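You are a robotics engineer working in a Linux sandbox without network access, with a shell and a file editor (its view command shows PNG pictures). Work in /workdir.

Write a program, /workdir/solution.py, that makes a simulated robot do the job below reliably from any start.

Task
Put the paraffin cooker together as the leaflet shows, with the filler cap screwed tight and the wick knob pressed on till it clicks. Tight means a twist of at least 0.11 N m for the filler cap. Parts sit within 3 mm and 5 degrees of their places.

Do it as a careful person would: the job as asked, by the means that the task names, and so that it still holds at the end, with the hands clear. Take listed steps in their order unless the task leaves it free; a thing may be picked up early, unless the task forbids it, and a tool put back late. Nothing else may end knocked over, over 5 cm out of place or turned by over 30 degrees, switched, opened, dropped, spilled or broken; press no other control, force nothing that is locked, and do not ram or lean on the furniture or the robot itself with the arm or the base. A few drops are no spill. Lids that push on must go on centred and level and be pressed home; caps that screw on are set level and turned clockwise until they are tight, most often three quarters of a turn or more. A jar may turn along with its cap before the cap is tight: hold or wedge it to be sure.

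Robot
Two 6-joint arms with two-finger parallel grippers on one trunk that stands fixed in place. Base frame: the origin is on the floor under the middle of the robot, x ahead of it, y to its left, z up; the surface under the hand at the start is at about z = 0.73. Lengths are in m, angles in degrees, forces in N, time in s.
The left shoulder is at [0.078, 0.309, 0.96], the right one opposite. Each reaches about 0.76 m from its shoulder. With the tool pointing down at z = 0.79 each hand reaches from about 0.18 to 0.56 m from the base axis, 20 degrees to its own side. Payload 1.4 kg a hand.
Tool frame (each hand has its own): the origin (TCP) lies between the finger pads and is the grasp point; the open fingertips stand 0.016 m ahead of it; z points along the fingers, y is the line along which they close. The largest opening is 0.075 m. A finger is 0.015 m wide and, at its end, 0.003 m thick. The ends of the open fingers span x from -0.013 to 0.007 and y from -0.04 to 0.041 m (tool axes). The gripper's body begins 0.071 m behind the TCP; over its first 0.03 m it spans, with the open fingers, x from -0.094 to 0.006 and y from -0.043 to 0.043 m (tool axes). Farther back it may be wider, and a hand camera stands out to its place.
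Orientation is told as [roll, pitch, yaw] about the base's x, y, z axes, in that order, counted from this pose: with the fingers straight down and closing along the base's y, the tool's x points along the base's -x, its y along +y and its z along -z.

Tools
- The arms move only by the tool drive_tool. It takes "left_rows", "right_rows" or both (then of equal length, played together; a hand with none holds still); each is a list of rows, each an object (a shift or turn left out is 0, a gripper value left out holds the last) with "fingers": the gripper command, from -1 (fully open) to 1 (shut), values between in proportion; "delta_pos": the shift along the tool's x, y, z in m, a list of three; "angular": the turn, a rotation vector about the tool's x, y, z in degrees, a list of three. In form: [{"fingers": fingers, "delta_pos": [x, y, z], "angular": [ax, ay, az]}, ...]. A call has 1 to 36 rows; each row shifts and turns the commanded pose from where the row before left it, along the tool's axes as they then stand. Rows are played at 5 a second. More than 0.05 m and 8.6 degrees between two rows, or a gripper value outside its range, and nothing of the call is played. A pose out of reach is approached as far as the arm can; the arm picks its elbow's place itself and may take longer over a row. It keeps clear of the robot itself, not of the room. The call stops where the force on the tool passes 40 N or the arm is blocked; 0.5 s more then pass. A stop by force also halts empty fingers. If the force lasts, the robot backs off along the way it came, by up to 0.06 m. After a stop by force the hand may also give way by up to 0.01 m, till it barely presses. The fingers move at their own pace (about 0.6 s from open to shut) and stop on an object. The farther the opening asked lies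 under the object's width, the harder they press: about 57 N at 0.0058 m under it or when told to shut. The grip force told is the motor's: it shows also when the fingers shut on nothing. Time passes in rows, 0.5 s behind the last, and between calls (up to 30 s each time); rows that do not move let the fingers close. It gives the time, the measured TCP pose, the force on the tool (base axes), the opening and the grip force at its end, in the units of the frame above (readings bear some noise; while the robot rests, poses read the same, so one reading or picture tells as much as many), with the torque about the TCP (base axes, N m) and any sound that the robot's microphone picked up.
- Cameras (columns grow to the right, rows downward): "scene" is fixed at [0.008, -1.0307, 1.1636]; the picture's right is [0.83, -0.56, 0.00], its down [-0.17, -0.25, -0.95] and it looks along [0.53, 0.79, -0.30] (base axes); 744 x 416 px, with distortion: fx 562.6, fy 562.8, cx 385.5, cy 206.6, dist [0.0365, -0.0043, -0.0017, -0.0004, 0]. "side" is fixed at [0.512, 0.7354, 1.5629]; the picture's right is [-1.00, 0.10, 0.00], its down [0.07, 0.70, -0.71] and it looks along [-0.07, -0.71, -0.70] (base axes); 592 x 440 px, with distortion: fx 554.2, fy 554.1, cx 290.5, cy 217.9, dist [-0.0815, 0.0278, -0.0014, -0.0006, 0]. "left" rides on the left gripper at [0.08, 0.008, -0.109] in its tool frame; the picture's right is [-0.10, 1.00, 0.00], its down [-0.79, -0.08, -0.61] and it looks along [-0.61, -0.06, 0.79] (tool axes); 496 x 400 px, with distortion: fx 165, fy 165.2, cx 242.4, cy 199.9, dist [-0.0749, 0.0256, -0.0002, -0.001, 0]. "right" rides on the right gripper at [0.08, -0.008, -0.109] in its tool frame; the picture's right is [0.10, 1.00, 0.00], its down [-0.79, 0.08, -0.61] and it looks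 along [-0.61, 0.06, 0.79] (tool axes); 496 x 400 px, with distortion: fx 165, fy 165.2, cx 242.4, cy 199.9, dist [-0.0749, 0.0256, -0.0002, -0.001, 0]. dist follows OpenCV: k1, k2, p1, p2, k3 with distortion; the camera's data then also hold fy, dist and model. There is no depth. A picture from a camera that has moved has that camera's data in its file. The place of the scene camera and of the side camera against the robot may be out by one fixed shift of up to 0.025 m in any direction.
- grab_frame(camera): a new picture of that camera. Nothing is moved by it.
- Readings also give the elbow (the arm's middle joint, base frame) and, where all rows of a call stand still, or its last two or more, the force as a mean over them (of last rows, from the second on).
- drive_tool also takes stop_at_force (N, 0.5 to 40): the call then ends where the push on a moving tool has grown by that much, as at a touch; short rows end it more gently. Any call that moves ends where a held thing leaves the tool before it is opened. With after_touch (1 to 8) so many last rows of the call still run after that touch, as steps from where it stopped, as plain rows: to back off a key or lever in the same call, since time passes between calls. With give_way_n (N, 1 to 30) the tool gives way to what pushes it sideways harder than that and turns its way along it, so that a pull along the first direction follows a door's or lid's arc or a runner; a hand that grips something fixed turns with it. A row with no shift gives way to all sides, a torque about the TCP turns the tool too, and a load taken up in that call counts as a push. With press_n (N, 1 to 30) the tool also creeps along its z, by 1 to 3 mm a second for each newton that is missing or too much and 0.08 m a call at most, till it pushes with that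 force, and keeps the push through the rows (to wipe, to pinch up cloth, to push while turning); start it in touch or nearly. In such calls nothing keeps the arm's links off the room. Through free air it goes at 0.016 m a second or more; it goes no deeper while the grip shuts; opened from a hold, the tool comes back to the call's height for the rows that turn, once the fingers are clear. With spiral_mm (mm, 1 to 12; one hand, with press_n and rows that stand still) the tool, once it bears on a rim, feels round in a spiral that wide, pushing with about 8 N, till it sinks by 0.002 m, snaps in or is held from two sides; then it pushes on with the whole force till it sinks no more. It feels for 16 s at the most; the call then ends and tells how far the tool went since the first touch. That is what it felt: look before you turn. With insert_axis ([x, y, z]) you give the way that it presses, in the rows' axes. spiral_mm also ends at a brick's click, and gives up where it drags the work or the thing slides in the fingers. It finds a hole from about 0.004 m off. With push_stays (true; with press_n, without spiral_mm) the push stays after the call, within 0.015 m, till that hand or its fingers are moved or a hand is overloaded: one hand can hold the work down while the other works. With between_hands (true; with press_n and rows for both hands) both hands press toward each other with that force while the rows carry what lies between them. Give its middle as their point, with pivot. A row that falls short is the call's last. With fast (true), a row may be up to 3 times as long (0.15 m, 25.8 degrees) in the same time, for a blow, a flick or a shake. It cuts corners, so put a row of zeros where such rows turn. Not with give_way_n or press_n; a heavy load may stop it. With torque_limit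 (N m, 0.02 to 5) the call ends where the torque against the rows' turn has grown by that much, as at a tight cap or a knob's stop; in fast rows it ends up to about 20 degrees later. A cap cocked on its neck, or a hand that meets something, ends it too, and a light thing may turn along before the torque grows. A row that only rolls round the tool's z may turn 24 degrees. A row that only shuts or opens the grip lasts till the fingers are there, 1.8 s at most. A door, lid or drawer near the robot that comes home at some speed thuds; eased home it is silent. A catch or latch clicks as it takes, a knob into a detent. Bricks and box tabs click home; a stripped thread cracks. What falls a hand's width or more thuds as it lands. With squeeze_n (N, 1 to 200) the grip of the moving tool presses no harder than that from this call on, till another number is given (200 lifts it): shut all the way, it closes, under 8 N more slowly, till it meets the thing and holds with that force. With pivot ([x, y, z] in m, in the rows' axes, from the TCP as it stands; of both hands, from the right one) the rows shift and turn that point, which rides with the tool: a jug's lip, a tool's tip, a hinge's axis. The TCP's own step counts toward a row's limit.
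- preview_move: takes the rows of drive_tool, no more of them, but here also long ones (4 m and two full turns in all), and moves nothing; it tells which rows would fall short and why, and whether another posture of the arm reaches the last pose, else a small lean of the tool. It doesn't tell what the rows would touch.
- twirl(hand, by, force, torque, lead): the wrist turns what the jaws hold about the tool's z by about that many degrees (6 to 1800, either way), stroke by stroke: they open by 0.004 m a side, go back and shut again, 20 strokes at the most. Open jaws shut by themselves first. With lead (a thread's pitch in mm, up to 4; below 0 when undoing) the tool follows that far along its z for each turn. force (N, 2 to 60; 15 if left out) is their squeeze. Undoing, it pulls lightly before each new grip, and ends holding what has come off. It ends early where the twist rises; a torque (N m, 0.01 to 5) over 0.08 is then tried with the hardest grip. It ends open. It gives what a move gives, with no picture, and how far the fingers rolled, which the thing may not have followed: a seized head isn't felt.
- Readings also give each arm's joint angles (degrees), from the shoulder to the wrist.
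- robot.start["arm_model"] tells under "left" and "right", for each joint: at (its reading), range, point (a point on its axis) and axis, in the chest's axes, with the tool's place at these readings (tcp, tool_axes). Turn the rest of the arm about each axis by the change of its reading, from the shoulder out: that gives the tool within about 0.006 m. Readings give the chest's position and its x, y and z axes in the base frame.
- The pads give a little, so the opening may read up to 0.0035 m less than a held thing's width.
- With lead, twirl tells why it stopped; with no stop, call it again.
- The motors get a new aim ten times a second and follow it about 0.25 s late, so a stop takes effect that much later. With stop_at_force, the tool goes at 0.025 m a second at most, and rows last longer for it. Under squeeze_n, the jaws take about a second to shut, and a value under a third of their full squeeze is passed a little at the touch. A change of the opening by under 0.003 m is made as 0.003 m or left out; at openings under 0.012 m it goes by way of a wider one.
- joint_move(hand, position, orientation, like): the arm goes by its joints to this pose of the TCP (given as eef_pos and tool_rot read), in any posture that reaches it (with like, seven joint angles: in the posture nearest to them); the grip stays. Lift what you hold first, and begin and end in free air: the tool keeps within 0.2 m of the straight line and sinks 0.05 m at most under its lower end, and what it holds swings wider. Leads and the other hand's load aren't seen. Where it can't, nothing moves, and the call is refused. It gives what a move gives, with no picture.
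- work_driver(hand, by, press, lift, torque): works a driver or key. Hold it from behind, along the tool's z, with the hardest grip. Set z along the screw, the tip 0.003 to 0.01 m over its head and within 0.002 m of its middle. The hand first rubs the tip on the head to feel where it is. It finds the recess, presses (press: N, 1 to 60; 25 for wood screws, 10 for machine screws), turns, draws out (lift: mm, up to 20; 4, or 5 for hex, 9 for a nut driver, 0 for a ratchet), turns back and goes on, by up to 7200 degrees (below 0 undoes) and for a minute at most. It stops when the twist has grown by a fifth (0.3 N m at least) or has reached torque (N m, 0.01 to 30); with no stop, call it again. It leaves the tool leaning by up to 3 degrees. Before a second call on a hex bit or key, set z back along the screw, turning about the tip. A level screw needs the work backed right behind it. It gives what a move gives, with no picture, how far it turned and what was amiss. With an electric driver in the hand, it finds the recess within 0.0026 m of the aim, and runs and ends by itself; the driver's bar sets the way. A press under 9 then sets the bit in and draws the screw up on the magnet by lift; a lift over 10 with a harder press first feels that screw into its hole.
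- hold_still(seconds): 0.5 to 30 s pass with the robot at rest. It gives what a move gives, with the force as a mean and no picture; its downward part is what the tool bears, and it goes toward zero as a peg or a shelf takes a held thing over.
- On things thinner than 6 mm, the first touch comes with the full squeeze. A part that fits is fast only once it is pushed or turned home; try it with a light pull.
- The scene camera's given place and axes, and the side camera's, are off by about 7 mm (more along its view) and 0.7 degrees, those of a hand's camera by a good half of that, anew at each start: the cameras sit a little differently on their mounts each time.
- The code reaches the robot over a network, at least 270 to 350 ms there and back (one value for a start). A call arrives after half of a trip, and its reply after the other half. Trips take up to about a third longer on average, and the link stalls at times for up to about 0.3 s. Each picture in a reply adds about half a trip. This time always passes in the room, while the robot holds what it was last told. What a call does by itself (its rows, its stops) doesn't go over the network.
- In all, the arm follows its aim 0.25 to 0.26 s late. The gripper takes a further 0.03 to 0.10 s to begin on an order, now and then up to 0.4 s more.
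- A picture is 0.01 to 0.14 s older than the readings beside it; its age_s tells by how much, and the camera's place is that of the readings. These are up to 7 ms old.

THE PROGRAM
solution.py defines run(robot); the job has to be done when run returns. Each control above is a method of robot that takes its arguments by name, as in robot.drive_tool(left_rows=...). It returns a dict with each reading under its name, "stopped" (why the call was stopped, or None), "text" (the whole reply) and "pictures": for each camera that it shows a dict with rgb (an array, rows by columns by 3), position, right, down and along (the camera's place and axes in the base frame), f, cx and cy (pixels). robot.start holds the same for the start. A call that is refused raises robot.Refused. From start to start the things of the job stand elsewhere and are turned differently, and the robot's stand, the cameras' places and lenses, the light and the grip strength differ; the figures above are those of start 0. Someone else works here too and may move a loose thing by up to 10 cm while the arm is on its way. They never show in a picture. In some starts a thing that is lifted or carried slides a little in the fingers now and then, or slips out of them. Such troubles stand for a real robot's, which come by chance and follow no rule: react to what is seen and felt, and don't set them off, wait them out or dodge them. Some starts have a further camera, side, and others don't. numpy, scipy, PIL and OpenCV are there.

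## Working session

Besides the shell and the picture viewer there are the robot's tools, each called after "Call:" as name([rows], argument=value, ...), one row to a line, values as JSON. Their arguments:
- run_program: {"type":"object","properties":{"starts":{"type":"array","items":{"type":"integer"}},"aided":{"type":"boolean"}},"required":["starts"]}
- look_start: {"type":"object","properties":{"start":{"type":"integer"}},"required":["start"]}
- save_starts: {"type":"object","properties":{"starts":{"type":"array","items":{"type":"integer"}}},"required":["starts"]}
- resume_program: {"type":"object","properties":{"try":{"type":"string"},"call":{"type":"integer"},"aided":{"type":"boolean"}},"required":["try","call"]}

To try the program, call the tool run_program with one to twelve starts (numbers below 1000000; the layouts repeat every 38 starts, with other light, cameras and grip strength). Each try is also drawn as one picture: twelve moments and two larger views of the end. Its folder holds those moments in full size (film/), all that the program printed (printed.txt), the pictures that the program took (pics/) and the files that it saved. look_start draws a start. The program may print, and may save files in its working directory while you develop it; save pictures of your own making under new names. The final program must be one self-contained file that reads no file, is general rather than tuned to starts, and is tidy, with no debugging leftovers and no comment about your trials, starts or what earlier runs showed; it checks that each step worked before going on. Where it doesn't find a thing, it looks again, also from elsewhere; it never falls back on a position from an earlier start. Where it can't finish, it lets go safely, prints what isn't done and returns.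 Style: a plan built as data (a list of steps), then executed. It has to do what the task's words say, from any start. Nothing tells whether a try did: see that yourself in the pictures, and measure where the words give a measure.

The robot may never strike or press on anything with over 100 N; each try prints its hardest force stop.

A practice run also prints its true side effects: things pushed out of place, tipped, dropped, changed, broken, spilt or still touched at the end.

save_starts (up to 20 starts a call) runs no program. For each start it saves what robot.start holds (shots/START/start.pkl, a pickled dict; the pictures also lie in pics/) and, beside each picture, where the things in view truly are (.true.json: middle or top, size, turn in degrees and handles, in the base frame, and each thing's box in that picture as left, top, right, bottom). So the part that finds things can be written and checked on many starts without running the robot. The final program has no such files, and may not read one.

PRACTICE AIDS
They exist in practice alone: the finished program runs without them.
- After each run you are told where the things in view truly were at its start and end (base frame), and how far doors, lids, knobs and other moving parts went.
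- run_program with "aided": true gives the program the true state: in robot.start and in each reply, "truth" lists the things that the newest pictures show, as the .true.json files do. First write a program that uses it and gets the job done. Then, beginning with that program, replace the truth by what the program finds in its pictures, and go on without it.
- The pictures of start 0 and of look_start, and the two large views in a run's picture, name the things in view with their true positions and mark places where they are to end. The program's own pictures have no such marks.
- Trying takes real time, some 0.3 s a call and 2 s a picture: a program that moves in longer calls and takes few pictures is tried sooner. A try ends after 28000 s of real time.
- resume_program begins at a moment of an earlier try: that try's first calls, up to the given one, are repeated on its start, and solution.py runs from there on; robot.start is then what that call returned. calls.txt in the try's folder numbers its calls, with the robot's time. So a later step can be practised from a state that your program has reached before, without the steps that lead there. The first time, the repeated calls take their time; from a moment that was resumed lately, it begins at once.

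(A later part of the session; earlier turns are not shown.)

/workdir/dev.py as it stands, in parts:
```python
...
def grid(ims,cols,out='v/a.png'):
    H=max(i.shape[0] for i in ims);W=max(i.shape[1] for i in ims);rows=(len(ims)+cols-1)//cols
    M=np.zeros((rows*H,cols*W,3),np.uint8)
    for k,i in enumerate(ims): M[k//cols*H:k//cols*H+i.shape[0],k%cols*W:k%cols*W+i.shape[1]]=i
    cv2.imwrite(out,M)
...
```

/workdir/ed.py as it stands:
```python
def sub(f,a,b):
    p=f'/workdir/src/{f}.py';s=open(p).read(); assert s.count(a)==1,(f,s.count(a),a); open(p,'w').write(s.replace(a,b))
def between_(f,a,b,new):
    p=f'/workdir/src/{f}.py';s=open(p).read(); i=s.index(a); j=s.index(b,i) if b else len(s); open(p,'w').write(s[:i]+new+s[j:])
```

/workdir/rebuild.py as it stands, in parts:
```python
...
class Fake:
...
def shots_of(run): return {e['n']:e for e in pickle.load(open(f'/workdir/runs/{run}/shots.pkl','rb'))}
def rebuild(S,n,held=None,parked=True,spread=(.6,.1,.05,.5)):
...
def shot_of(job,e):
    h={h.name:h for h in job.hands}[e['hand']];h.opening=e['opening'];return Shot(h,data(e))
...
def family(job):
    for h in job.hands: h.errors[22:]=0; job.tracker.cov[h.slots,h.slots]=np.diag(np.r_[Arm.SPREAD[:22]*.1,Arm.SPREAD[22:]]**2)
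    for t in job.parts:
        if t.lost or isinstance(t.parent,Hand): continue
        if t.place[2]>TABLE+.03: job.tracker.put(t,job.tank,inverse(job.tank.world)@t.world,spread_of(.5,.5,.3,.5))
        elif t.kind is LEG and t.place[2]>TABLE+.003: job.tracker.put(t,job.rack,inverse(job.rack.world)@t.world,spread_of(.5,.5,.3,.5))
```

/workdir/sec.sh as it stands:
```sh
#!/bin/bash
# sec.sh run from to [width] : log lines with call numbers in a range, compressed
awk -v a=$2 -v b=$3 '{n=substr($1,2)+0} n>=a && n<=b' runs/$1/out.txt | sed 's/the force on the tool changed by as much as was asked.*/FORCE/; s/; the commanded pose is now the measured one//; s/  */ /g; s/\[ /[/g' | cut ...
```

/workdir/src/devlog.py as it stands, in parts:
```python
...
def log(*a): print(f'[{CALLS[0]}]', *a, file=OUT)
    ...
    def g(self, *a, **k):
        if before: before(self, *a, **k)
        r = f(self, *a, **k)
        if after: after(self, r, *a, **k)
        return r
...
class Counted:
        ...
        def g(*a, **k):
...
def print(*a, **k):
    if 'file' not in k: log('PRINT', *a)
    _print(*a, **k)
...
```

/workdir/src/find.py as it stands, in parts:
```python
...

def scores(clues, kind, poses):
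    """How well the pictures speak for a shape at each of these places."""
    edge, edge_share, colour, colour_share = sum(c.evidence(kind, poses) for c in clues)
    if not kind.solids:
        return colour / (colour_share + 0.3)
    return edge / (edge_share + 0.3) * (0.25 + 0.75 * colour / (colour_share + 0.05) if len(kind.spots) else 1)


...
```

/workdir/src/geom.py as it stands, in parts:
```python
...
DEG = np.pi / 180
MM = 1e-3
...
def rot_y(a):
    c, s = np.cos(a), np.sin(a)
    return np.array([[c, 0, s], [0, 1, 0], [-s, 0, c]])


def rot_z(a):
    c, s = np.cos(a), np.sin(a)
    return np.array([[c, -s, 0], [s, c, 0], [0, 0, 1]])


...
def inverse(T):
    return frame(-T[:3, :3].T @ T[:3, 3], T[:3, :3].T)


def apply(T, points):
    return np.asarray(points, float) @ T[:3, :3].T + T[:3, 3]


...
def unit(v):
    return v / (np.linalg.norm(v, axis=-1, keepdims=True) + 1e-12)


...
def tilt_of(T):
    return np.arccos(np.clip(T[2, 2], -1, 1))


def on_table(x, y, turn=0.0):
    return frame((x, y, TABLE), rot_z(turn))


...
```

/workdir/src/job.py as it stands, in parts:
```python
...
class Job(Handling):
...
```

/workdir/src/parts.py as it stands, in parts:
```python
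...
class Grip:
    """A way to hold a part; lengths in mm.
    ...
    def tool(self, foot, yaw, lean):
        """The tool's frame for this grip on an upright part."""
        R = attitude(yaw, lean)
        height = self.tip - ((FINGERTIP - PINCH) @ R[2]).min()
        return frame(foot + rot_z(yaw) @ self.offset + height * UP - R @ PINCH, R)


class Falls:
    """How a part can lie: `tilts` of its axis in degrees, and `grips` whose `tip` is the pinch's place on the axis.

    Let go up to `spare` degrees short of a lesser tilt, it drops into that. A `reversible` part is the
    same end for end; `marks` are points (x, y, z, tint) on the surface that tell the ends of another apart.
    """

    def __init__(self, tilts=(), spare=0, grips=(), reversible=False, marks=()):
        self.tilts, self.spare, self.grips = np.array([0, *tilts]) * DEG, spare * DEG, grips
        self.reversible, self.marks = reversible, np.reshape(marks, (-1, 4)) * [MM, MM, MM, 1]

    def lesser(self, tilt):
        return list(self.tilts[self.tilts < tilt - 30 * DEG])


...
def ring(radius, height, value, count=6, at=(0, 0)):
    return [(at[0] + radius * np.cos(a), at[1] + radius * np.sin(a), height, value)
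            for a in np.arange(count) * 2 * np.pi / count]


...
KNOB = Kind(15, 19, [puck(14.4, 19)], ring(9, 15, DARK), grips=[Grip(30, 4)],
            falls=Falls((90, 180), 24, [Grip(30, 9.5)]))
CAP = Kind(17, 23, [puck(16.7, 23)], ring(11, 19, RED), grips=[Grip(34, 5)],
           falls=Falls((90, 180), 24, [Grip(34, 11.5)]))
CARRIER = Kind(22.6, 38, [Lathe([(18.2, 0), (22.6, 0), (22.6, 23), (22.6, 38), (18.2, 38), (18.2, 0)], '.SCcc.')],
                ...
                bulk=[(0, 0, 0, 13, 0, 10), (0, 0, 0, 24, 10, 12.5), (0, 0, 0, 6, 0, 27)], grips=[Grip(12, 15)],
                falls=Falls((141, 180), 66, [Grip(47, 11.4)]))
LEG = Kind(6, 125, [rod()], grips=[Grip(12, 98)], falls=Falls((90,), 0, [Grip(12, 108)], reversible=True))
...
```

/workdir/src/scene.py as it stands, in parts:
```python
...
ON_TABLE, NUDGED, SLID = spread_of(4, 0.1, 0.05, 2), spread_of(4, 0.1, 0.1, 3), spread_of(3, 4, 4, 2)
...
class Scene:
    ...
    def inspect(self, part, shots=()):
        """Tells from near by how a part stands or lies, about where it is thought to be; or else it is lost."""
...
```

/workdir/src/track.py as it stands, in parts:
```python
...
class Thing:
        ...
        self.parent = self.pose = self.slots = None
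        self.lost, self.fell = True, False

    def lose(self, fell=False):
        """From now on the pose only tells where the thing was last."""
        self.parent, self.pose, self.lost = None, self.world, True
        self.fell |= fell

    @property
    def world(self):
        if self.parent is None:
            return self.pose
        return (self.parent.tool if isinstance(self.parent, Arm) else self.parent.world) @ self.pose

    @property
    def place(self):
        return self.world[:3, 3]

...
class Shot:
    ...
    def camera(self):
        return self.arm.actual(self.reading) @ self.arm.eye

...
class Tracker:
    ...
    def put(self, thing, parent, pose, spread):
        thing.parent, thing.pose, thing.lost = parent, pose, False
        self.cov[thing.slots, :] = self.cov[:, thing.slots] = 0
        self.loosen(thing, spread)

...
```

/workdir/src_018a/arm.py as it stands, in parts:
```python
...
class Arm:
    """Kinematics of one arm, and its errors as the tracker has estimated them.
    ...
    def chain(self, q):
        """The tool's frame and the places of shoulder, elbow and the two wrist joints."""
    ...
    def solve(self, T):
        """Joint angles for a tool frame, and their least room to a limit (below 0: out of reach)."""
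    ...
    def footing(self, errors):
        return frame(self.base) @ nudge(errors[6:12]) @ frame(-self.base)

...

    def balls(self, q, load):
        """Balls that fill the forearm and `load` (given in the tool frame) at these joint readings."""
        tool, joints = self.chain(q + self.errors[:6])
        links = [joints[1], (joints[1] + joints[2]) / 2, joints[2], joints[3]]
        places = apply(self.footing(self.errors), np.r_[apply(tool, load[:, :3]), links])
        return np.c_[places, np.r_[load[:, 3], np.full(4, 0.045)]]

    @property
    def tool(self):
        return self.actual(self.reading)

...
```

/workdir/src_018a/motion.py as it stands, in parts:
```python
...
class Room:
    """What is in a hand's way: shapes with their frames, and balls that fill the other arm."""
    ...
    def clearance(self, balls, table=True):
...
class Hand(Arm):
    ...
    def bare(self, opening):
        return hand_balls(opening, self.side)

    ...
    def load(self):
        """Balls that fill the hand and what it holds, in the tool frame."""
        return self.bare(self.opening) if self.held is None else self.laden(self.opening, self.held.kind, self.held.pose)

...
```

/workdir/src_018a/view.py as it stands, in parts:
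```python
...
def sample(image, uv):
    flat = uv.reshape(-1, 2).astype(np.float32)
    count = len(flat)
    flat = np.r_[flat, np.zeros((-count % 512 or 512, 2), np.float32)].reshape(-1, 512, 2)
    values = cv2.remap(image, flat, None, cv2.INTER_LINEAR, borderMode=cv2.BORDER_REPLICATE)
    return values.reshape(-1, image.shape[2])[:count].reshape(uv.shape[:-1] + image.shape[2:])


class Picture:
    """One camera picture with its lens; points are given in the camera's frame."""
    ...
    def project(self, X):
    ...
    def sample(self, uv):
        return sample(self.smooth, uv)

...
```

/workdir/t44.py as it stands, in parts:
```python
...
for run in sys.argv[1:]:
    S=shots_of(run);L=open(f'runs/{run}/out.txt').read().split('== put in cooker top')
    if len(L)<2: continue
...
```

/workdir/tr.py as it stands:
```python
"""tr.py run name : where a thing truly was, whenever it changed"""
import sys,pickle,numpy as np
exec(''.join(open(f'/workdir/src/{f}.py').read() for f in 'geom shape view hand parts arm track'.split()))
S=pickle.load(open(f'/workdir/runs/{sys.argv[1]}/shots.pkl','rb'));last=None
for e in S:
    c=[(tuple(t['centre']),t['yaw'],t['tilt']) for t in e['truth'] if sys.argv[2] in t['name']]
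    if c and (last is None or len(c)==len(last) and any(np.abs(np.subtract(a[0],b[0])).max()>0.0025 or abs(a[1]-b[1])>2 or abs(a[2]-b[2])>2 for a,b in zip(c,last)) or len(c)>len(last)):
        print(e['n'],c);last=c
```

View /workdir/v/a.png

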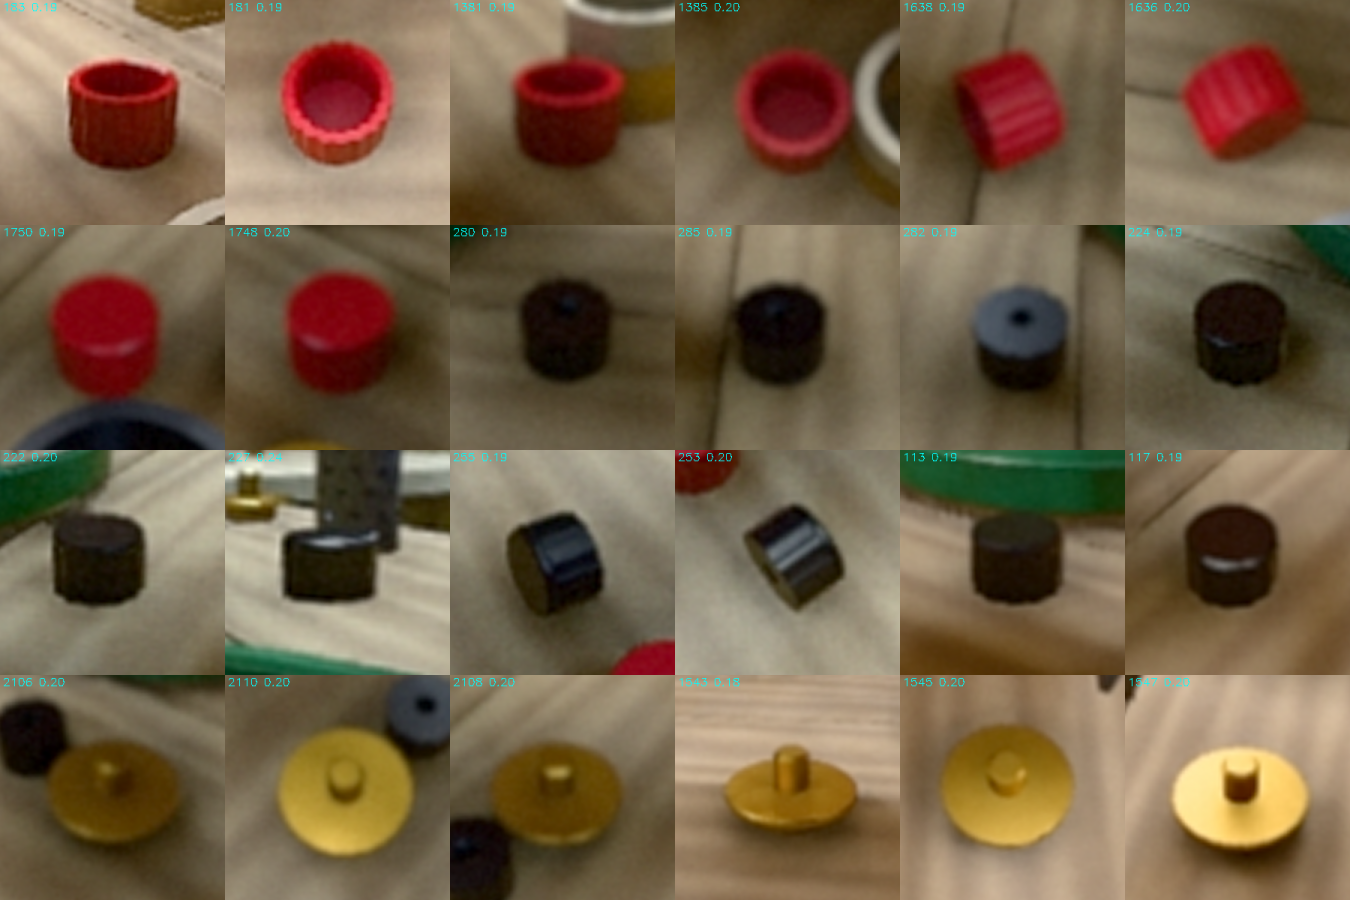

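```bash
cd /workdir; ./sec.sh 018_start43 1386 1389 200 | grep -v LOOK; ./sec.sh 018_start43 2212 2215 200| grep -v LOOK;  ./sec.sh 018_start43 2327 2400 150 | grep -v SAYS | head -24; ./sec.sh 018_start43 2056 2086 150 | tail -8
```

```text
[1388] PRINT put in filler cap: the filler cap is not where it was; trying again
[1388] look 1388 right cap:64/0.35/1.5 cap~:60/0.35/0.5 tank:137/0.57/1.7 strai:36/0.44/0.7 carri:145/0.56/0.8
[2212] SAYS hardest press of base, trunk or arm so far: 36 N
[2213] SAYS hardest press of base, trunk or arm so far: 36 N
[2214] PRINT put in leg 1: the leg 1 is not where it was; trying again
[2214] look 2214 left leg1:67/0.32/1.6 leg1~:63/0.37/1.7 strai:30/0.66/0.3
[2215] SAYS hardest press of base, trunk or arm so far: 36 N
[2327] take leg 1 right lean 62 yaw 45 cost 4.2
[2332] look 2332 right leg1:57/0.62/0.5 leg1~:57/0.62/0.5 top:25/0.72/0.8
[2335] look 2335 right leg1:56/0.64/1.0 leg1~:56/0.66/0.9 top:41/0.60/1.1
[2339] taken [96.1 -0.3 57.1] lag [-0.2 0.6 -2.6] F [-1. -0.4 -0.4] Mz -0.02 open 10.7 leg1[0,0,34]
[2339] set_down tank [56.5 -56.5 0. ]
[2341] look 2341 right tank:83/0.50/1.6 tank~:85/0.48/1.7 leg1:62/0.65/1.8 leg1~:62/0.65/0.6
[2344] look 2344 right tank:95/0.51/1.4 tank~:95/0.53/0.6
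[2351] touch [59.7 -53.7 72.6] tilt [-0.5 -0.7] yaw -44 lag [0.6 1.2 4.5] F [-0.8 -0.5 4.1] Mz 0.00 open 10.7
[2351] rim [57.9 -56.2 74.8] tilt [-0.4 -0.6] yaw -45 lag [0.6 1.2 4.5] F [-0.8 -0.5 4.1] Mz 0.00 open 10.7
[2353] look 2353 right tank:75/0.50/1.1 tank~:79/0.42/1.4 leg1:61/0.56/2.1 leg1~:63/0.63/0.8
[2355] look 2355 right tank:75/0.49/1.1 tank~:76/0.50/0.8
[2361] touch [62. -55. 76.3] tilt [-1.1 -0.4] yaw -45 lag [3.6 0.8 5.6] F [-1.4 -0.7 3.4] Mz 0.01 open 10.7
[2361] rim [63.2 -53.7 75.1] tilt [-1.2 -0.4] yaw -45 lag [3.6 0.8 5.6] F [-1.4 -0.7 3.4] Mz 0.01 open 10.7
[2363] look 2363 right tank:44/0.58/1.6 tank~:44/0.60/0.4 leg1:62/0.68/1.8 leg1~:63/0.66/0.6
[2365] look 2365 right tank:81/0.51/1.1 tank~:81/0.50/1.0
[2372] touch [58.4 -54.4 73.2] tilt [-0.6 -0.8] yaw -45 lag [0.8 1.3 5.2] F [-0.7 0.2 3.8] Mz 0.02 open 10.7
[2372] rim [57.1 -56.4 74.8] tilt [-0.5 -0.7] yaw -45 lag [0.8 1.3 5.2] F [-0.7 0.2 3.8] Mz 0.02 open 10.7
[2374] look 2374 right tank:53/0.47/1.0 tank~:50/0.52/0.4 leg1:61/0.64/2.6 leg1~:62/0.64/0.6
[2376] look 2376 right tank:76/0.54/2.0 tank~:76/0.53/0.9
[2382] touch [61.2 -54.9 75.1] tilt [-1. -0.1] yaw -45 lag [1.5 0.9 4.4] F [-2.1 0.4 2.6] Mz 0.03 open 10.7
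[2382] rim [61.6 -55. 75. ] tilt [-1. -0.2] yaw -45 lag [1.5 0.9 4.4] F [-2.1 0.4 2.6] Mz 0.03 open 10.7
[2384] look 2384 right tank:35/0.64/1.2 tank~:35/0.65/0.5 leg1:61/0.69/1.2 leg1~:63/0.68/0.4
[2386] look 2386 right tank:71/0.53/1.7 tank~:70/0.42/1.6
[2392] touch [60.8 -56. 75.1] tilt [-0.7 -0.2] yaw -45 lag [1.4 1.3 4.3] F [-0.8 -0.2 2.1] Mz -0.04 open 10.7
[2068] look 2068 right tank:121/0.54/1.0 tank~:121/0.54/1.0 jacke:257/0.56/3.6 jacke~:256/0.58/1.3
[2072] look 2072 right tank:218/0.56/1.4 tank~:219/0.55/0.6 stand:241/0.69/1.0
[2081] let_go [1.2 -0.4 65.1] tilt [-0.2 0. ] yaw -30 lag [2.6 -0.3 4.1] F [-0.8 -0.2 8.2] Mz 0.00 open 2.7
[2086] seen [0.57, 0.34]
[2086] look 2086 right tank:148/0.59/0.7 tank~:148/0.60/0.5 jacke:285/0.34/4.6 jacke:271/0.57/1.1
[2086] TRUE burner jacket [1. 0.] 66 tilt 0 yaw -12.0 tank[2,0,0]/0
[2086] == put in flame spreader t 3759 real 4069
[2086] take flame spreader right lean 28 yaw 315 cost 3.5
```

```bash
cd /workdir; export OMP_NUM_THREADS=1; python3 show.py 4 018_start43:cap:70:1388,1388n "018_start43:leg 1:150:2211,2209,2207" "018_start43:leg 1:150:2346,2351" 018_start43:jacket:200:2086 2>&1 | tail -3
```

```text
    for n in ns.split(','): ims.append(zoom(S[int(n.rstrip('n'))],name,float(W)/1000,dots=not n.endswith('n')))
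                                            ~^^^^^^^^^^^^^^^^^^^^
KeyError: 2207
```

```bash
cd /workdir; export OMP_NUM_THREADS=1; grep -n "hardest press" runs/018_start43/out.txt | awk '{print $1,$(NF-1)}' | awk '$2!=p{print; p=$2}'; ./sec.sh 018_start43 2186 2211 100 | grep look | cut -c1-20 | tr '\n' ' '; python3 show.py 3 018_start43:cap:70:1388 "018_start43:leg 1:150:2211,2214n" "018_start43:leg 1:200:2344,2344n,2355" 2>&1 | tail -3
```

```text
796:[2120] 34
800:[2122] 36
[2186] look 2186 rig [2189] look 2189 rig     at=apply(e['things'][n[0]],KN[n[0]].middle) if n else np.array([t['centre'] for t in e['truth'] if name in t['name']][0])
                                                                   ~~~~~~~~~~~~~~~~~~~~~~~~~~~~~~~~~~~~~~~~~~~~~~~~~~~~~~^^^
IndexError: list index out of range
```

View /workdir/v/a.png

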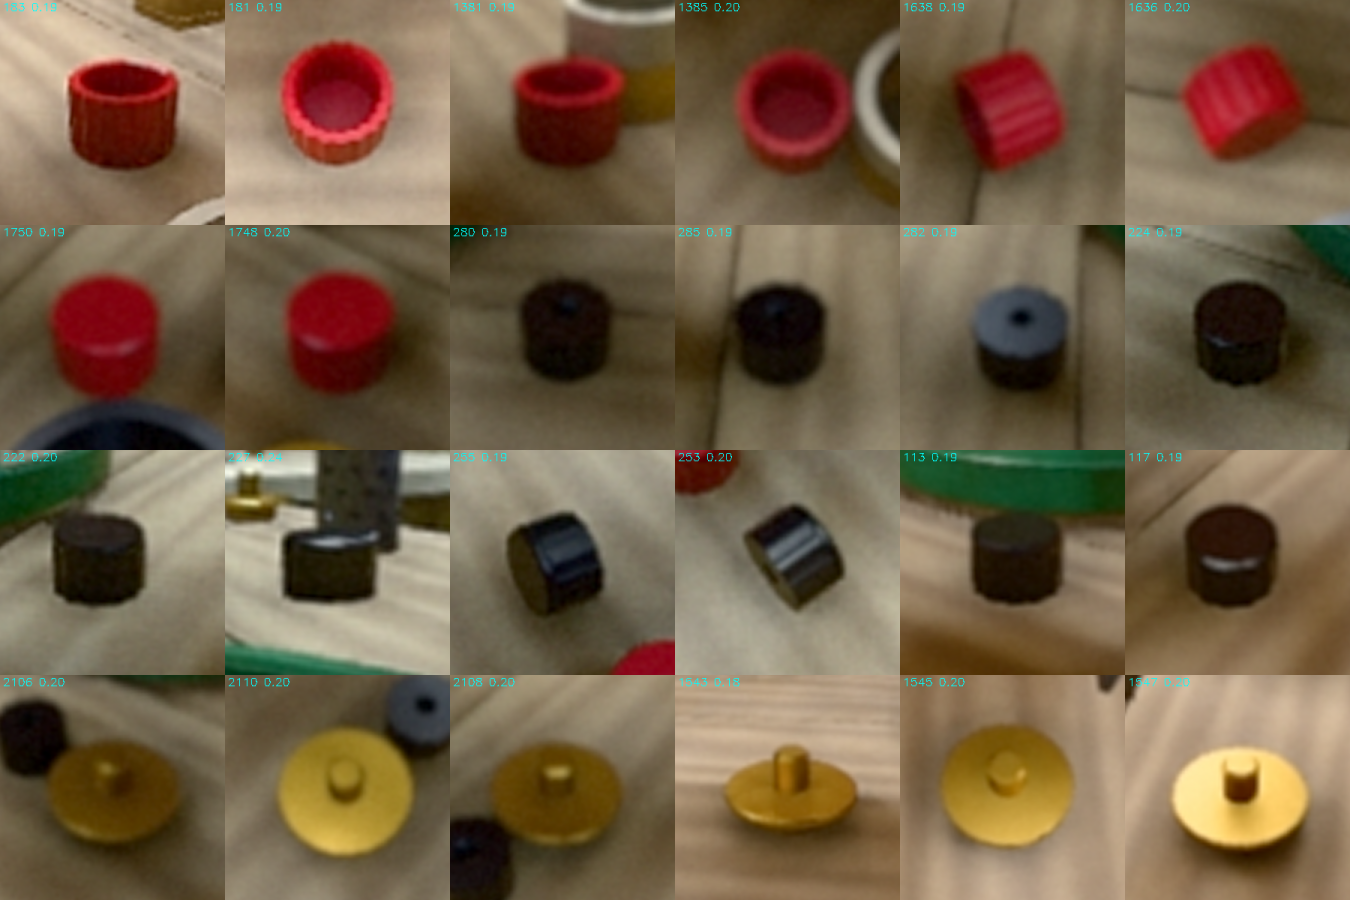

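```bash
cd /workdir; export OMP_NUM_THREADS=1; ./sec.sh 018_start43 2110 2123 260 | grep -v "SAYS hardest press of base, trunk or arm so far: 3. N$" | cut -c1-260; python3 show.py 3 018_start43:cap:70:1385 "018_start43:leg 1:150:2211,2211n" "018_start43:leg 1:200:2344,2344n" 018_start43:-:0:2121 2>&1 | tail -3; python3 -c "
import cv2;print(cv2.imread('v/a.png').shape)"
```

```text
[2110] inspect flame spreader True 0.50/1 0.30/141 0.56/180 [351. -208. 12.] t180 h0 true [349. -209. 14.] t0
[2110] found [0.4 -0.2 0.8] sprea[2,1,26]
[2110] tip flame spreader [350.9 -208.2 755.6] tilt 180 to None sprea[2,1,26] t 3817 real 4124
[2110] tip flame spreader [350.9 -208.2 755.6] tilt 180 to 142 at [310. -240. 0.] sprea[2,1,26] t 3817 real 4126
[2110] take flame spreader right lean 21 yaw 0 cost 1.8
[2113] look 2113 right sprea:53/0.62/2.3 sprea~:53/0.62/0.7 tank:86/0.50/2.1 knob:27/0.11/0.2
[2116] look 2116 right sprea:55/0.62/2.0 sprea~:55/0.61/0.8 tank:67/0.56/1.6 knob:27/0.15/0.7
[2119] taken [-4.4 0. -4.6] lag [-0.6 -0.7 -0.7] F [-0.1 0.5 -0.8] Mz 0.01 open 46.5 sprea[1,-1,36]
[2119] set_down None [310. -240. 0.]
[2120] SAYS the right forearm leant on something, up to 34 N | hardest press of base, trunk or arm so far: 34 N
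[2121] PRINT put in flame spreader: the pot stand is not where it was; trying again
[2121] set_down None [340. -300. 0.]
[2121] look 2121 right sprea:40/0.50/1.1 sprea~:49/0.52/2.3 knob:15/0.00/0.0 stand:165/0.11/4.9
[2122] SAYS the right forearm leant on something, up to 36 N | hardest press of base, trunk or arm so far: 36 N
[2123] look 2123 right sprea:40/0.59/1.2 sprea~:57/0.43/2.1 tank:94/0.51/1.2 strai:10/0.58/0.7 knob:38/0.13/0.1
(1200, 2232, 3)
```

```bash
cd /workdir; cat > small.sh <<'E'
#!/bin/bash
python3 -c "
import cv2;im=cv2.imread('/workdir/v/a.png');k=min(1,${1:-1100}/im.shape[1]);cv2.imwrite('/workdir/v/a.png',cv2.resize(im,None,fx=k,fy=k,interpolation=cv2.INTER_AREA))"
E
chmod +x small.sh; ./small.sh 1400
```

```text
(no output)
```

View /workdir/v/a.png

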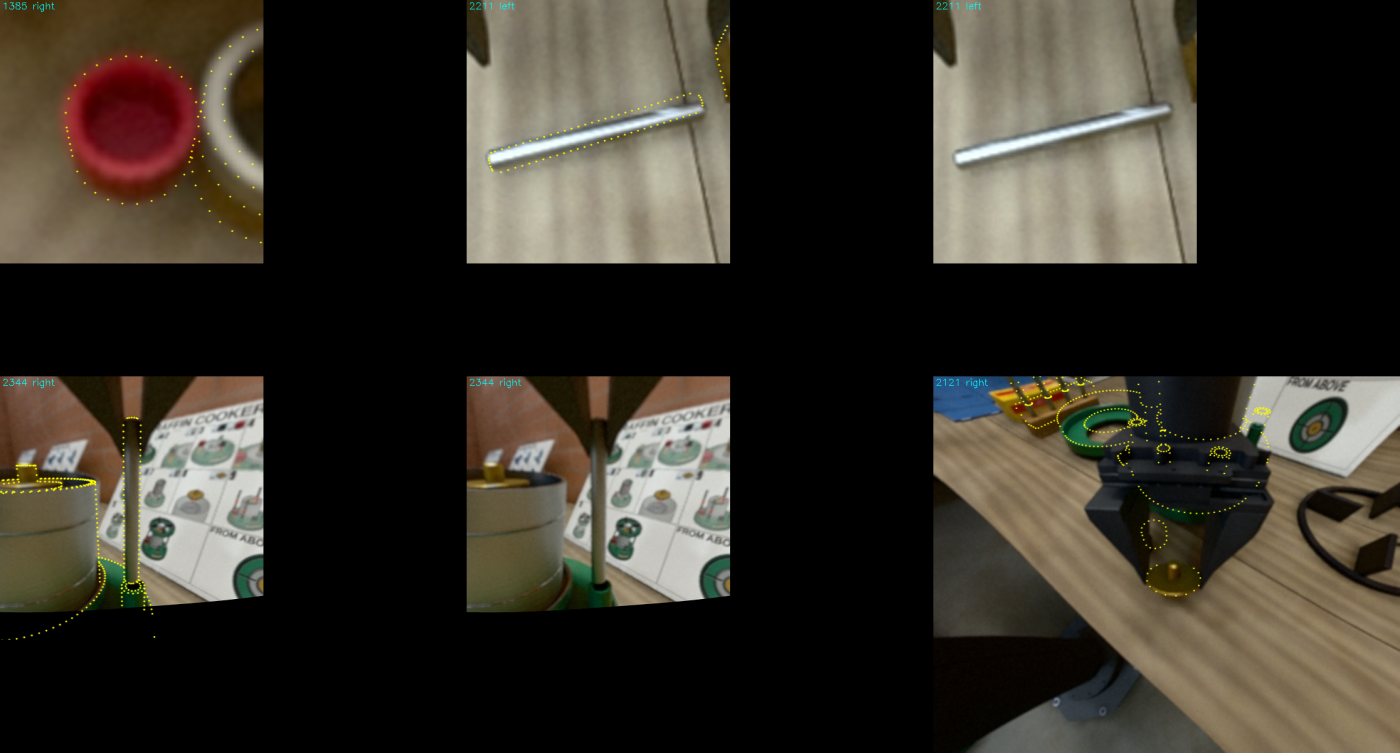

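```bash
cd /workdir; export OMP_NUM_THREADS=1; cat > t50.py <<'E'
exec(open('rebuild.py').read())
import glob
rows=[]
for run in ['018_start43','018_start48','018_start65','017_start61','017_start100','017_start107']:
    S=shots_of(run)
    for n,e in S.items():
        if 'reading' not in e: continue
        a=Arm(e['hand']);q=a.solve(e['reading'])[0];tool,J=a.chain(q+e['errors'][:6])
        c=apply(tool,np.array([87,8*a.side,-118])*MM)
        def seg(p,A,B): t=np.clip((p-A)@(B-A)/((B-A)@(B-A)),0,1);return np.linalg.norm(p-A-t*(B-A))
        rows.append((seg(c,J[1],J[2])*1000,seg(c,J[0],J[1])*1000,run,n,np.round(q/DEG)))
rows.sort(key=lambda r:r[0])
for r in rows[:6]: print(r)
rows.sort(key=lambda r:r[1])
for r in rows[:4]: print(r)
print([r for r in rows if r[2]=='018_start43' and r[3] in(2121,2123)])
E
python3 t50.py; grep -l "leant" runs/*/out.txt | tr '\n' ' '; for r in runs/017_start* runs/018_start65; do echo -n "$r: "; awk '/== put in/{if(n!="")printf "%s%s:%d ",n,l,c; n=$NF; n=substr($5,1,4) substr($6,1,1); c=0} / take /{for(i=1;i<NF;i++) if($i=="lean") l="@"$(i+1)} / rim /{c++} END{print n l":"c}' $r/out.txt | tr ' ' '\n' | grep -v ":0$" | tr '\n' ' '; echo; done
```

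```text
(np.float64(107.60032654408674), np.float64(259.0439086965837), '018_start48', 2438, array([-4., 45., 79., 55., 59., 89.]))
(np.float64(108.81044528350152), np.float64(263.309572732165), '018_start48', 2426, array([-4., 47., 76., 59., 58., 91.]))
(np.float64(109.47895095389079), np.float64(260.9824876212403), '018_start48', 2414, array([-4., 46., 78., 56., 58., 90.]))
(np.float64(109.81477243830172), np.float64(263.56187249872994), '018_start48', 2417, array([-4., 48., 77., 57., 58., 91.]))
(np.float64(110.01238167126965), np.float64(262.4472259392181), '018_start48', 2428, array([-4., 46., 80., 53., 57., 90.]))
(np.float64(112.08549553040041), np.float64(263.6833233335231), '018_start48', 2456, array([-4., 45., 76., 60., 56., 90.]))
(np.float64(145.9677742743941), np.float64(84.99558242223013), '018_start43', 1562, array([ 14., -26., 127.,  63.,   5., -22.]))
(np.float64(145.83128742811286), np.float64(85.48977320854951), '018_start43', 1476, array([ 14., -26., 127.,  63.,   5., -22.]))
(np.float64(149.7810658013253), np.float64(90.2289085745085), '018_start48', 2333, array([ 14., -23., 126.,  63.,   4., -20.]))
(np.float64(149.7779579726175), np.float64(90.24894812114086), '018_start48', 2259, array([ 14., -23., 126.,  64.,   4., -20.]))
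[(np.float64(163.75633302603472), np.float64(182.75522696823424), '018_start43', 2123, array([ -1.,  46., 102.,  53.,  -0.,  -0.])), (np.float64(171.98940134964747), np.float64(191.01372854737838), '018_start43', 2121, array([ 18.,  38., 109.,  45.,  -2., -11.]))]
runs/018_start43/out.txt runs/017_start100: wickk@42:2 wickc@35:1 innef@28:2 leg4@35:1 
runs/017_start101: wickk@28:1 leg3@48:1 
runs/017_start107: innef@42:2 leg1@62:1 
runs/017_start43: wickk@42:1 innef@20:2 
runs/017_start48: 
runs/017_start52: wickk@48:4 fillc@28:1 innef@48:2 
runs/017_start60: 
runs/017_start61: outef@42:11 leg1@70:2 
runs/017_start65: outef@42:2 
runs/017_start83: leg4@35:1 
runs/018_start65: fillc@28:77 innef@35:2 leg1@48:1 leg2@42:2 
```

```bash
cd /workdir; export OMP_NUM_THREADS=1; cat > t51.py <<'E'
exec(open('rebuild.py').read())
S=shots_of('018_start43')
for n in(2116,2121,2123):
    job,h,T=rebuild(S,n);q=h.joints;B=h.balls(q,h.bare(.046));tool,J=h.chain(q+h.errors[:6]);J=apply(h.footing(h.errors),J)
    print(n,'tool',h.tool[:3,3],'lean',np.arcsin(h.tool[0,2])/DEG,'joints',J.ravel())
    for nm in('burner jacket','tank','pot stand','inner flame tube'):
        if T[nm].lost: continue
        r=Room([(T[nm].world,T[nm].kind)]);g=np.array([r.clearance(b[None],table=False) for b in B]);i=g.argmin()
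        print('  ',nm,round(g[i]*1000),apply(inverse(h.tool),B[i,:3])*1000,B[i,3])
    print([(t['name'],t['centre'],t['tilt']) for t in S[n]['truth'] if t['name'] in('burner jacket','cooker tank','pot stand')])
E
python3 t51.py; python3 tr.py 018_start43 jacket | tail -4;  python3 tr.py 018_start43 "pot stand" | tail -3; python3 tr.py 018_start43 "tank" | tail -3; grep -n "^212[012]" runs/018_start43/calls.txt | cut -c1-400
```

```text
2116 tool [ 0.35 -0.21  0.75] lean 10.034764910387052 joints [ 0.08 -0.29  0.96  0.18 -0.27  1.2   0.32 -0.23  0.99  0.34 -0.23  0.92]
   burner jacket 44 [-78.26 -35.2  -61.7 ] 0.0125
   tank 24 [-44.7  -31.89 -37.64] 0.0091
   pot stand 157 [ -2.86 -33.93 -49.56] 0.011078947368421053
   inner flame tube 76 [-78.26 -35.2  -61.7 ] 0.0125
[('cooker tank', [0.504, -0.146, 0.773], 0), ('burner jacket', [0.505, -0.146, 0.843], 0), ('pot stand', [0.56, -0.4, 0.745], 0)]
2121 tool [ 0.33 -0.23  0.77] lean -10.634366565138421 joints [ 0.08 -0.29  0.96  0.24 -0.24  1.17  0.41 -0.19  0.99  0.4  -0.19  0.92]
   burner jacket 30 [ -43.4     0.12 -166.4 ] 0.045
   tank 9 [-78.45 -35.31 -61.82] 0.0125
   inner flame tube 61 [ -43.4     0.12 -166.4 ] 0.045
[('cooker tank', [0.504, -0.145, 0.773], 0), ('burner jacket', [0.505, -0.145, 0.843], 0), ('pot stand', [0.56, -0.4, 0.745], 0)]
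2123 tool [ 0.33 -0.31  0.76] lean -21.044869911187806 joints [ 0.08 -0.3   0.96  0.27 -0.3   1.14  0.45 -0.3   0.97  0.43 -0.3   0.9 ]
   burner jacket 82 [ -43.46    0.15 -166.29] 0.045
   tank 39 [-79.85  31.93 -73.57] 0.015
   inner flame tube 114 [ -43.46    0.15 -166.29] 0.045
[('cooker tank', [0.505, -0.145, 0.773], 0), ('burner jacket', [0.505, -0.145, 0.848], 6), ('pot stand', [0.56, -0.4, 0.745], 0)]
2068 [((0.497, -0.146, 0.944), -100.0, 1)]
2072 [((0.507, -0.147, 0.858), -102.0, 0)]
2086 [((0.505, -0.146, 0.843), -102.0, 0)]
2123 [((0.505, -0.145, 0.848), -77.0, 6)]
3 [((0.56, -0.4, 0.745), -92.0, 0)]
3 [((0.5, -0.147, 0.773), -90.0, 0)]
765 [((0.503, -0.147, 0.773), -90.0, 0)]
2120:2120 3839.1 s drive_tool
2121:2121 3839.4 s grab_frame
2122:2122 3843.1 s drive_tool
```

```bash
cd /workdir; python3 - <<'E'
import cv2,numpy as np
a=cv2.imread('start0/pics/000_scene.png');print(a.shape)
import glob;print(glob.glob('runs/018_start43/*'),glob.glob('runs/018_start43/film/*')[:14])
cv2.imwrite('v/a.png',a)
E
```

```text
(416, 744, 3)
['runs/018_start43/film', 'runs/018_start43/calls.txt', 'runs/018_start43/solution.py', 'runs/018_start43/printed.txt', 'runs/018_start43/out.txt', 'runs/018_start43/shots.pkl', 'runs/018_start43/pics', 'runs/018_start43/film.png'] ['runs/018_start43/film/08_3391s.png', 'runs/018_start43/film/05_1260s.png', 'runs/018_start43/film/04_923s.png', 'runs/018_start43/film/01_101s.png', 'runs/018_start43/film/02_234s.png', 'runs/018_start43/film/07_2615s.png', 'runs/018_start43/film/00_0s.png', 'runs/018_start43/film/06_1910s.png', 'runs/018_start43/film/03_470s.png', 'runs/018_start43/film/10_4625s.png', 'runs/018_start43/film/09_3958s.png', 'runs/018_start43/film/11_5215s.png']
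```

View /workdir/v/a.png

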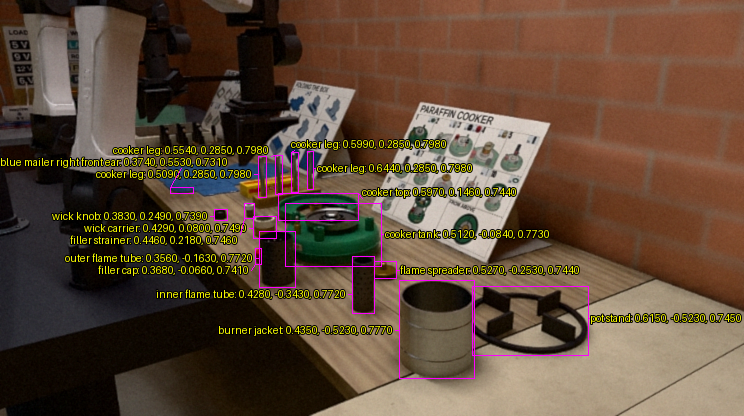

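```bash
cd /workdir; export OMP_NUM_THREADS=1; cat > t52.py <<'E'
exec(open('rebuild.py').read())
ims=[]
for st,cam,hn in((0,'scene','right'),(0,'side','right'),(0,'scene','left'),(2,'scene','right')):
    job=Job(Fake(st));h=job.hands[hn=='right'];P=job.hands[0].robot.start['pictures']
    if cam not in P: continue
    p=Picture(P[cam]);q=h.joints;tool,J=h.chain(q);B=np.c_[np.r_[apply(tool,h.bare(.075)[:,:3]),J[2:]],np.r_[h.bare(.075)[:,3],.045,.045]]
    if hasattr(h,'links'): B=np.r_[B,h.links(q)]
    c=p.project(apply(inverse(p.told),J[3]));k=3.2;o=c-[75,65]
    im=cv2.warpAffine(np.clip(255*(p.rgb/255)**.55,0,255).astype('u1')[...,::-1].copy(),np.array([[k,0,-o[0]*k],[0,k,-o[1]*k]]),(480,480),flags=cv2.INTER_CUBIC)
    for b in B[B[:,3]>.014]:
        X=apply(inverse(p.told),b[:3]);cv2.circle(im,tuple(((p.project(X)-o)*k).astype(int).tolist()),int(b[3]/X[2]*p.focal[0]*k),(0,255,255),1)
    ims.append(im)
grid(ims,4)
E
python3 t52.py; ./small.sh 1500
```

```text
(no output)
```

View /workdir/v/a.png

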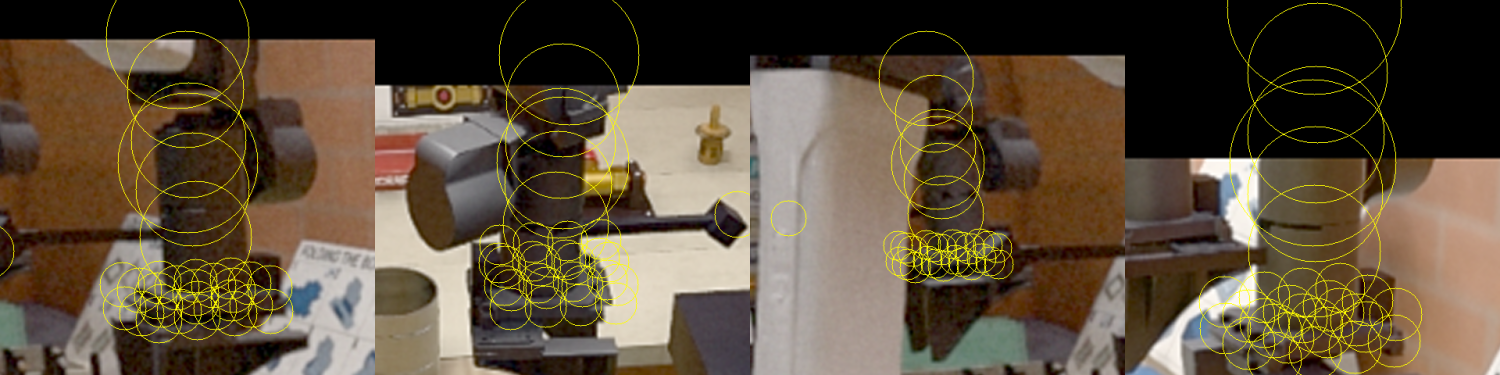

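```bash
cd /workdir; export OMP_NUM_THREADS=1; python3 - <<'E'
exec(open('ed.py').read())
between_('arm','    def balls(self','    @property\n    def tool','''    def balls(self, q, load):
        """Balls that fill the forearm, the wrist's motor and `load` (in the tool frame) at these joint readings."""
        q = q + self.errors[:6]
        tool, joints = self.chain(q)
        motor = joints[3] + rot_z(q[0]) @ rot_y(q[1] + q[2] + q[3]) @ (-0.06, 0, 0)
        links = [joints[1], (joints[1] + joints[2]) / 2, joints[2], joints[3], motor]
        places = apply(self.footing(self.errors), np.r_[apply(tool, load[:, :3]), links])
        return np.c_[places, np.r_[load[:, 3], np.full(len(links), 0.045)]]

''')
between_('parts','    Let go up to `spare`','    def lesser','''    Let go up to `spare` degrees short of a lesser tilt, it drops into that. A `reversible` part is the same end
    for end. The ends of others are told by `marks`, points (x, y, z, tint) on the surface, or by the radius `rim`
    of an edge that only the underside has.
    """

    def __init__(self, tilts=(), spare=0, grips=(), reversible=False, marks=(), rim=0):
        self.tilts, self.spare, self.grips = np.array([0, *tilts]) * DEG, spare * DEG, grips
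        self.reversible, self.marks, self.rim = reversible, np.reshape(marks, (-1, 4)) * [MM, MM, MM, 1], rim * MM

''')
sub('parts',"[Grip(30, 9.5)])","[Grip(30, 9.5)], rim=2.8)")
sub('parts',"[Grip(34, 11.5)])","[Grip(34, 11.5)], rim=12.8)")
sub('parts',"[Grip(47, 11.4)])","[Grip(47, 11.4)], rim=13)")
sub('find','''

def scores(clues''','''
    def rim_seen(self, kind, T):
        """The contrast across the rim on a shape's underside, and how squarely that faces the camera."""
        pose, picture = inverse(self.camera) @ T, self.shot.picture
        X = apply(pose, [np.array(ring(kind.falls.rim + off, 0, 0, 16))[:, :3] for off in (-0.0025, 0.0025)])
        uv = picture.project(X)
        if not kind.falls.rim or (sample(self.edges, uv)[..., 2] < np.linalg.norm(X, axis=-1)).any():
            return 0, 0
        inside, outside = np.log(picture.sample(uv).max(-1) + 15)
        return np.abs(inside - outside).mean(), max(unit(pose[:3, 3]) @ pose[:3, 2] - 0.3, 0)


def scores(clues''')
E
cat > t53.py <<'E'
"""replays inspections: t53.py run name..."""
exec(open('rebuild.py').read())
import re
run=sys.argv[1];S=shots_of(run);cnt=collections.Counter()
for l in open(f'runs/{run}/out.txt'):
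    m=re.match(r'\[(\d+)\]  inspect (.*?) (True|False) .*\[(.*?)\] t(\d+) h(-?\d+) true \[(.*?)\] t(\d+)',l)
    if not m or not any(k in m[2] for k in sys.argv[2:]): continue
    cnt[m[2]]+=1
    if cnt[m[2]]>13: continue
    n=int(m[1]);ns=[k for k in S if k<=n][-3:];job,hand,T=rebuild(S,ns[-1]);family(job);p=T[m[2]]
    at=np.array(m[4].split(),float)*MM;job.tracker.put(p,None,on_table(*at[:2]),ON_TABLE);p.fell=True
    shots=[shot_of(job,S[k]) for k in ns];job.survey=lambda v:[];job.close_views=lambda p:[];w=job.weigh;o=[]
    def weigh(part,A,clues,before):
        r=w(part,A,clues,before);o.append(f'{r[0]:.2f}/{tilt_of(p.world)/DEG:.0f}'+''.join(f'({a:.2f},{b:.1f})'.replace('0.','.') for a,b in (c.rim_seen(p.kind,p.world) for c in clues) if b>.05));return r
    job.weigh=weigh;job.inspect(p,shots);print(n,m[2][-4:],'T'+m[8],'->',round(tilt_of(p.world)/DEG),*o)
E
python3 t53.py 018_start43 knob cap spreader > v/o1.txt & (python3 t53.py 018_start65 knob cap spreader; python3 t53.py 018_start48 knob cap spreader | head -12) > v/o2.txt; wait; cat v/o1.txt v/o2.txt | sed -E 's/ 0\.[0-3][0-9]\/[0-9]+(\([^ ]*)?//g'
```

```text
170 knob T0 -> 180 0.59/0 0.46/90(.25,.7)(.09,.5) 0.47/90 0.59/180(.04,.2)(.02,.2)
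199 knob T88 -> 89 0.61/89 0.61/91
227 knob T0 -> 180 0.57/0 0.42/90(.16,.6)(.22,.1) 0.42/90 0.57/180(.03,.1)(.03,.4)
255 knob T88 -> 91 0.61/91 0.61/89
285 knob T180 -> 0 0.55/0 0.42/90(.09,.3) 0.42/90(.36,.3) 0.55/180(.28,.4)(1.03,.4)(.07,.4)
1243 knob T180 -> 180 0.58/0 0.58/180(.64,.6)(.41,.2)(.28,.6)
1385  cap T180 -> 180 0.50/0 0.51/180(.32,.1)(.43,.4)(.39,.6)
1403  cap T180 -> 1 0.48/1 0.47/179(.23,.1)(.35,.6)(.68,.4)
1421  cap T180 -> 0 0.44/0 0.44/180(.67,.4)(.59,.4)(.74,.4)
1439  cap T180 -> 0 0.42/0 0.42/180(.54,.4)(.55,.4)(.78,.4)
1473  cap T180 -> 0 0.42/0 0.41/180(.62,.4)(.56,.4)(.77,.4)
1507  cap T180 -> 0 0.43/0 0.43/180(.56,.4)(.56,.4)(.75,.4)
1525  cap T180 -> 0 0.41/0 0.41/180(.65,.4)(.54,.4)(.78,.4)
1559  cap T180 -> 0 0.41/0 0.41/180(.75,.4)(.54,.4)(.80,.4)
1593  cap T180 -> 0 0.43/0 0.43/180(.63,.4)(.54,.4)(.82,.4)
1611  cap T180 -> 0 0.44/0 0.43/180(.57,.4)(.58,.4)(.73,.4)
1640  cap T90 -> 90 0.56/90 0.56/90
1669  cap T90 -> 90 0.53/90 0.53/90
1697  cap T90 -> 90 0.51/90 0.51/90(.09,.3)
2110 ader T0 -> 180 0.49/1 0.56/180(.10,.4)(.11,.4)(.09,.6)
2155 ader T0 -> 1 0.57/1 0.54/180(.09,.6)(.06,.1)(.07,.1)
117 knob T0 -> 180 0.59/0 0.43/90(.28,.4) 0.43/90(.05,.1) 0.59/180(.01,.1)(.12,.6)(.01,.4)
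186  cap T180 -> 0 0.63/0 0.49/89 0.49/91(.12,.1)(.21,.1)(.18,.1) 0.63/180(.48,.6)(.52,.1)(.49,.1)
1491 ader T143 -> 142 0.59/142(.15,.4)(.23,.6)
1519 ader T143 -> 141 0.57/141(.13,.7)(.36,.3)(.20,.2)
1547 ader T0 -> 1 0.61/1 0.59/180(.04,.1)(.05,.6)(.21,.4)
221 knob T180 -> 0 0.57/0 0.40/90 0.40/90 0.56/180(.55,.4)(.99,.6)
1170 knob T180 -> 0 0.62/0 0.50/90 0.50/90(.14,.1)(.13,.4) 0.62/180(.30,.1)(.97,.6)(.46,.4)
1306  cap T0 -> 90 0.53/90 0.53/90(.50,.2)
1548 ader T0 -> 141 0.60/141(.30,.6)(.38,.4)(.33,.6)
1577 ader T0 -> 142 0.51/142(.23,.1)(.14,.1)
1605 ader T0 -> 143 0.52/143(.15,.3)(.17,.1)
1632 ader T0 -> 180 0.49/0 0.52/180(.07,.4)(.07,.4)(.06,.6)
1659 ader T0 -> 180 0.54/1 0.56/180(.11,.4)(.10,.4)(.10,.6)
1686 ader T0 -> 180 0.54/1 0.57/180(.10,.4)(.10,.4)(.08,.6)
1714 ader T0 -> 180 0.52/0 0.53/180(.11,.4)(.15,.4)
1742 ader T0 -> 180 0.52/0 0.54/180(.08,.4)(.11,.4)(.09,.1)
1768 ader T0 -> 179 0.54/0 0.58/179(.13,.4)(.10,.4)(.21,.4)
```

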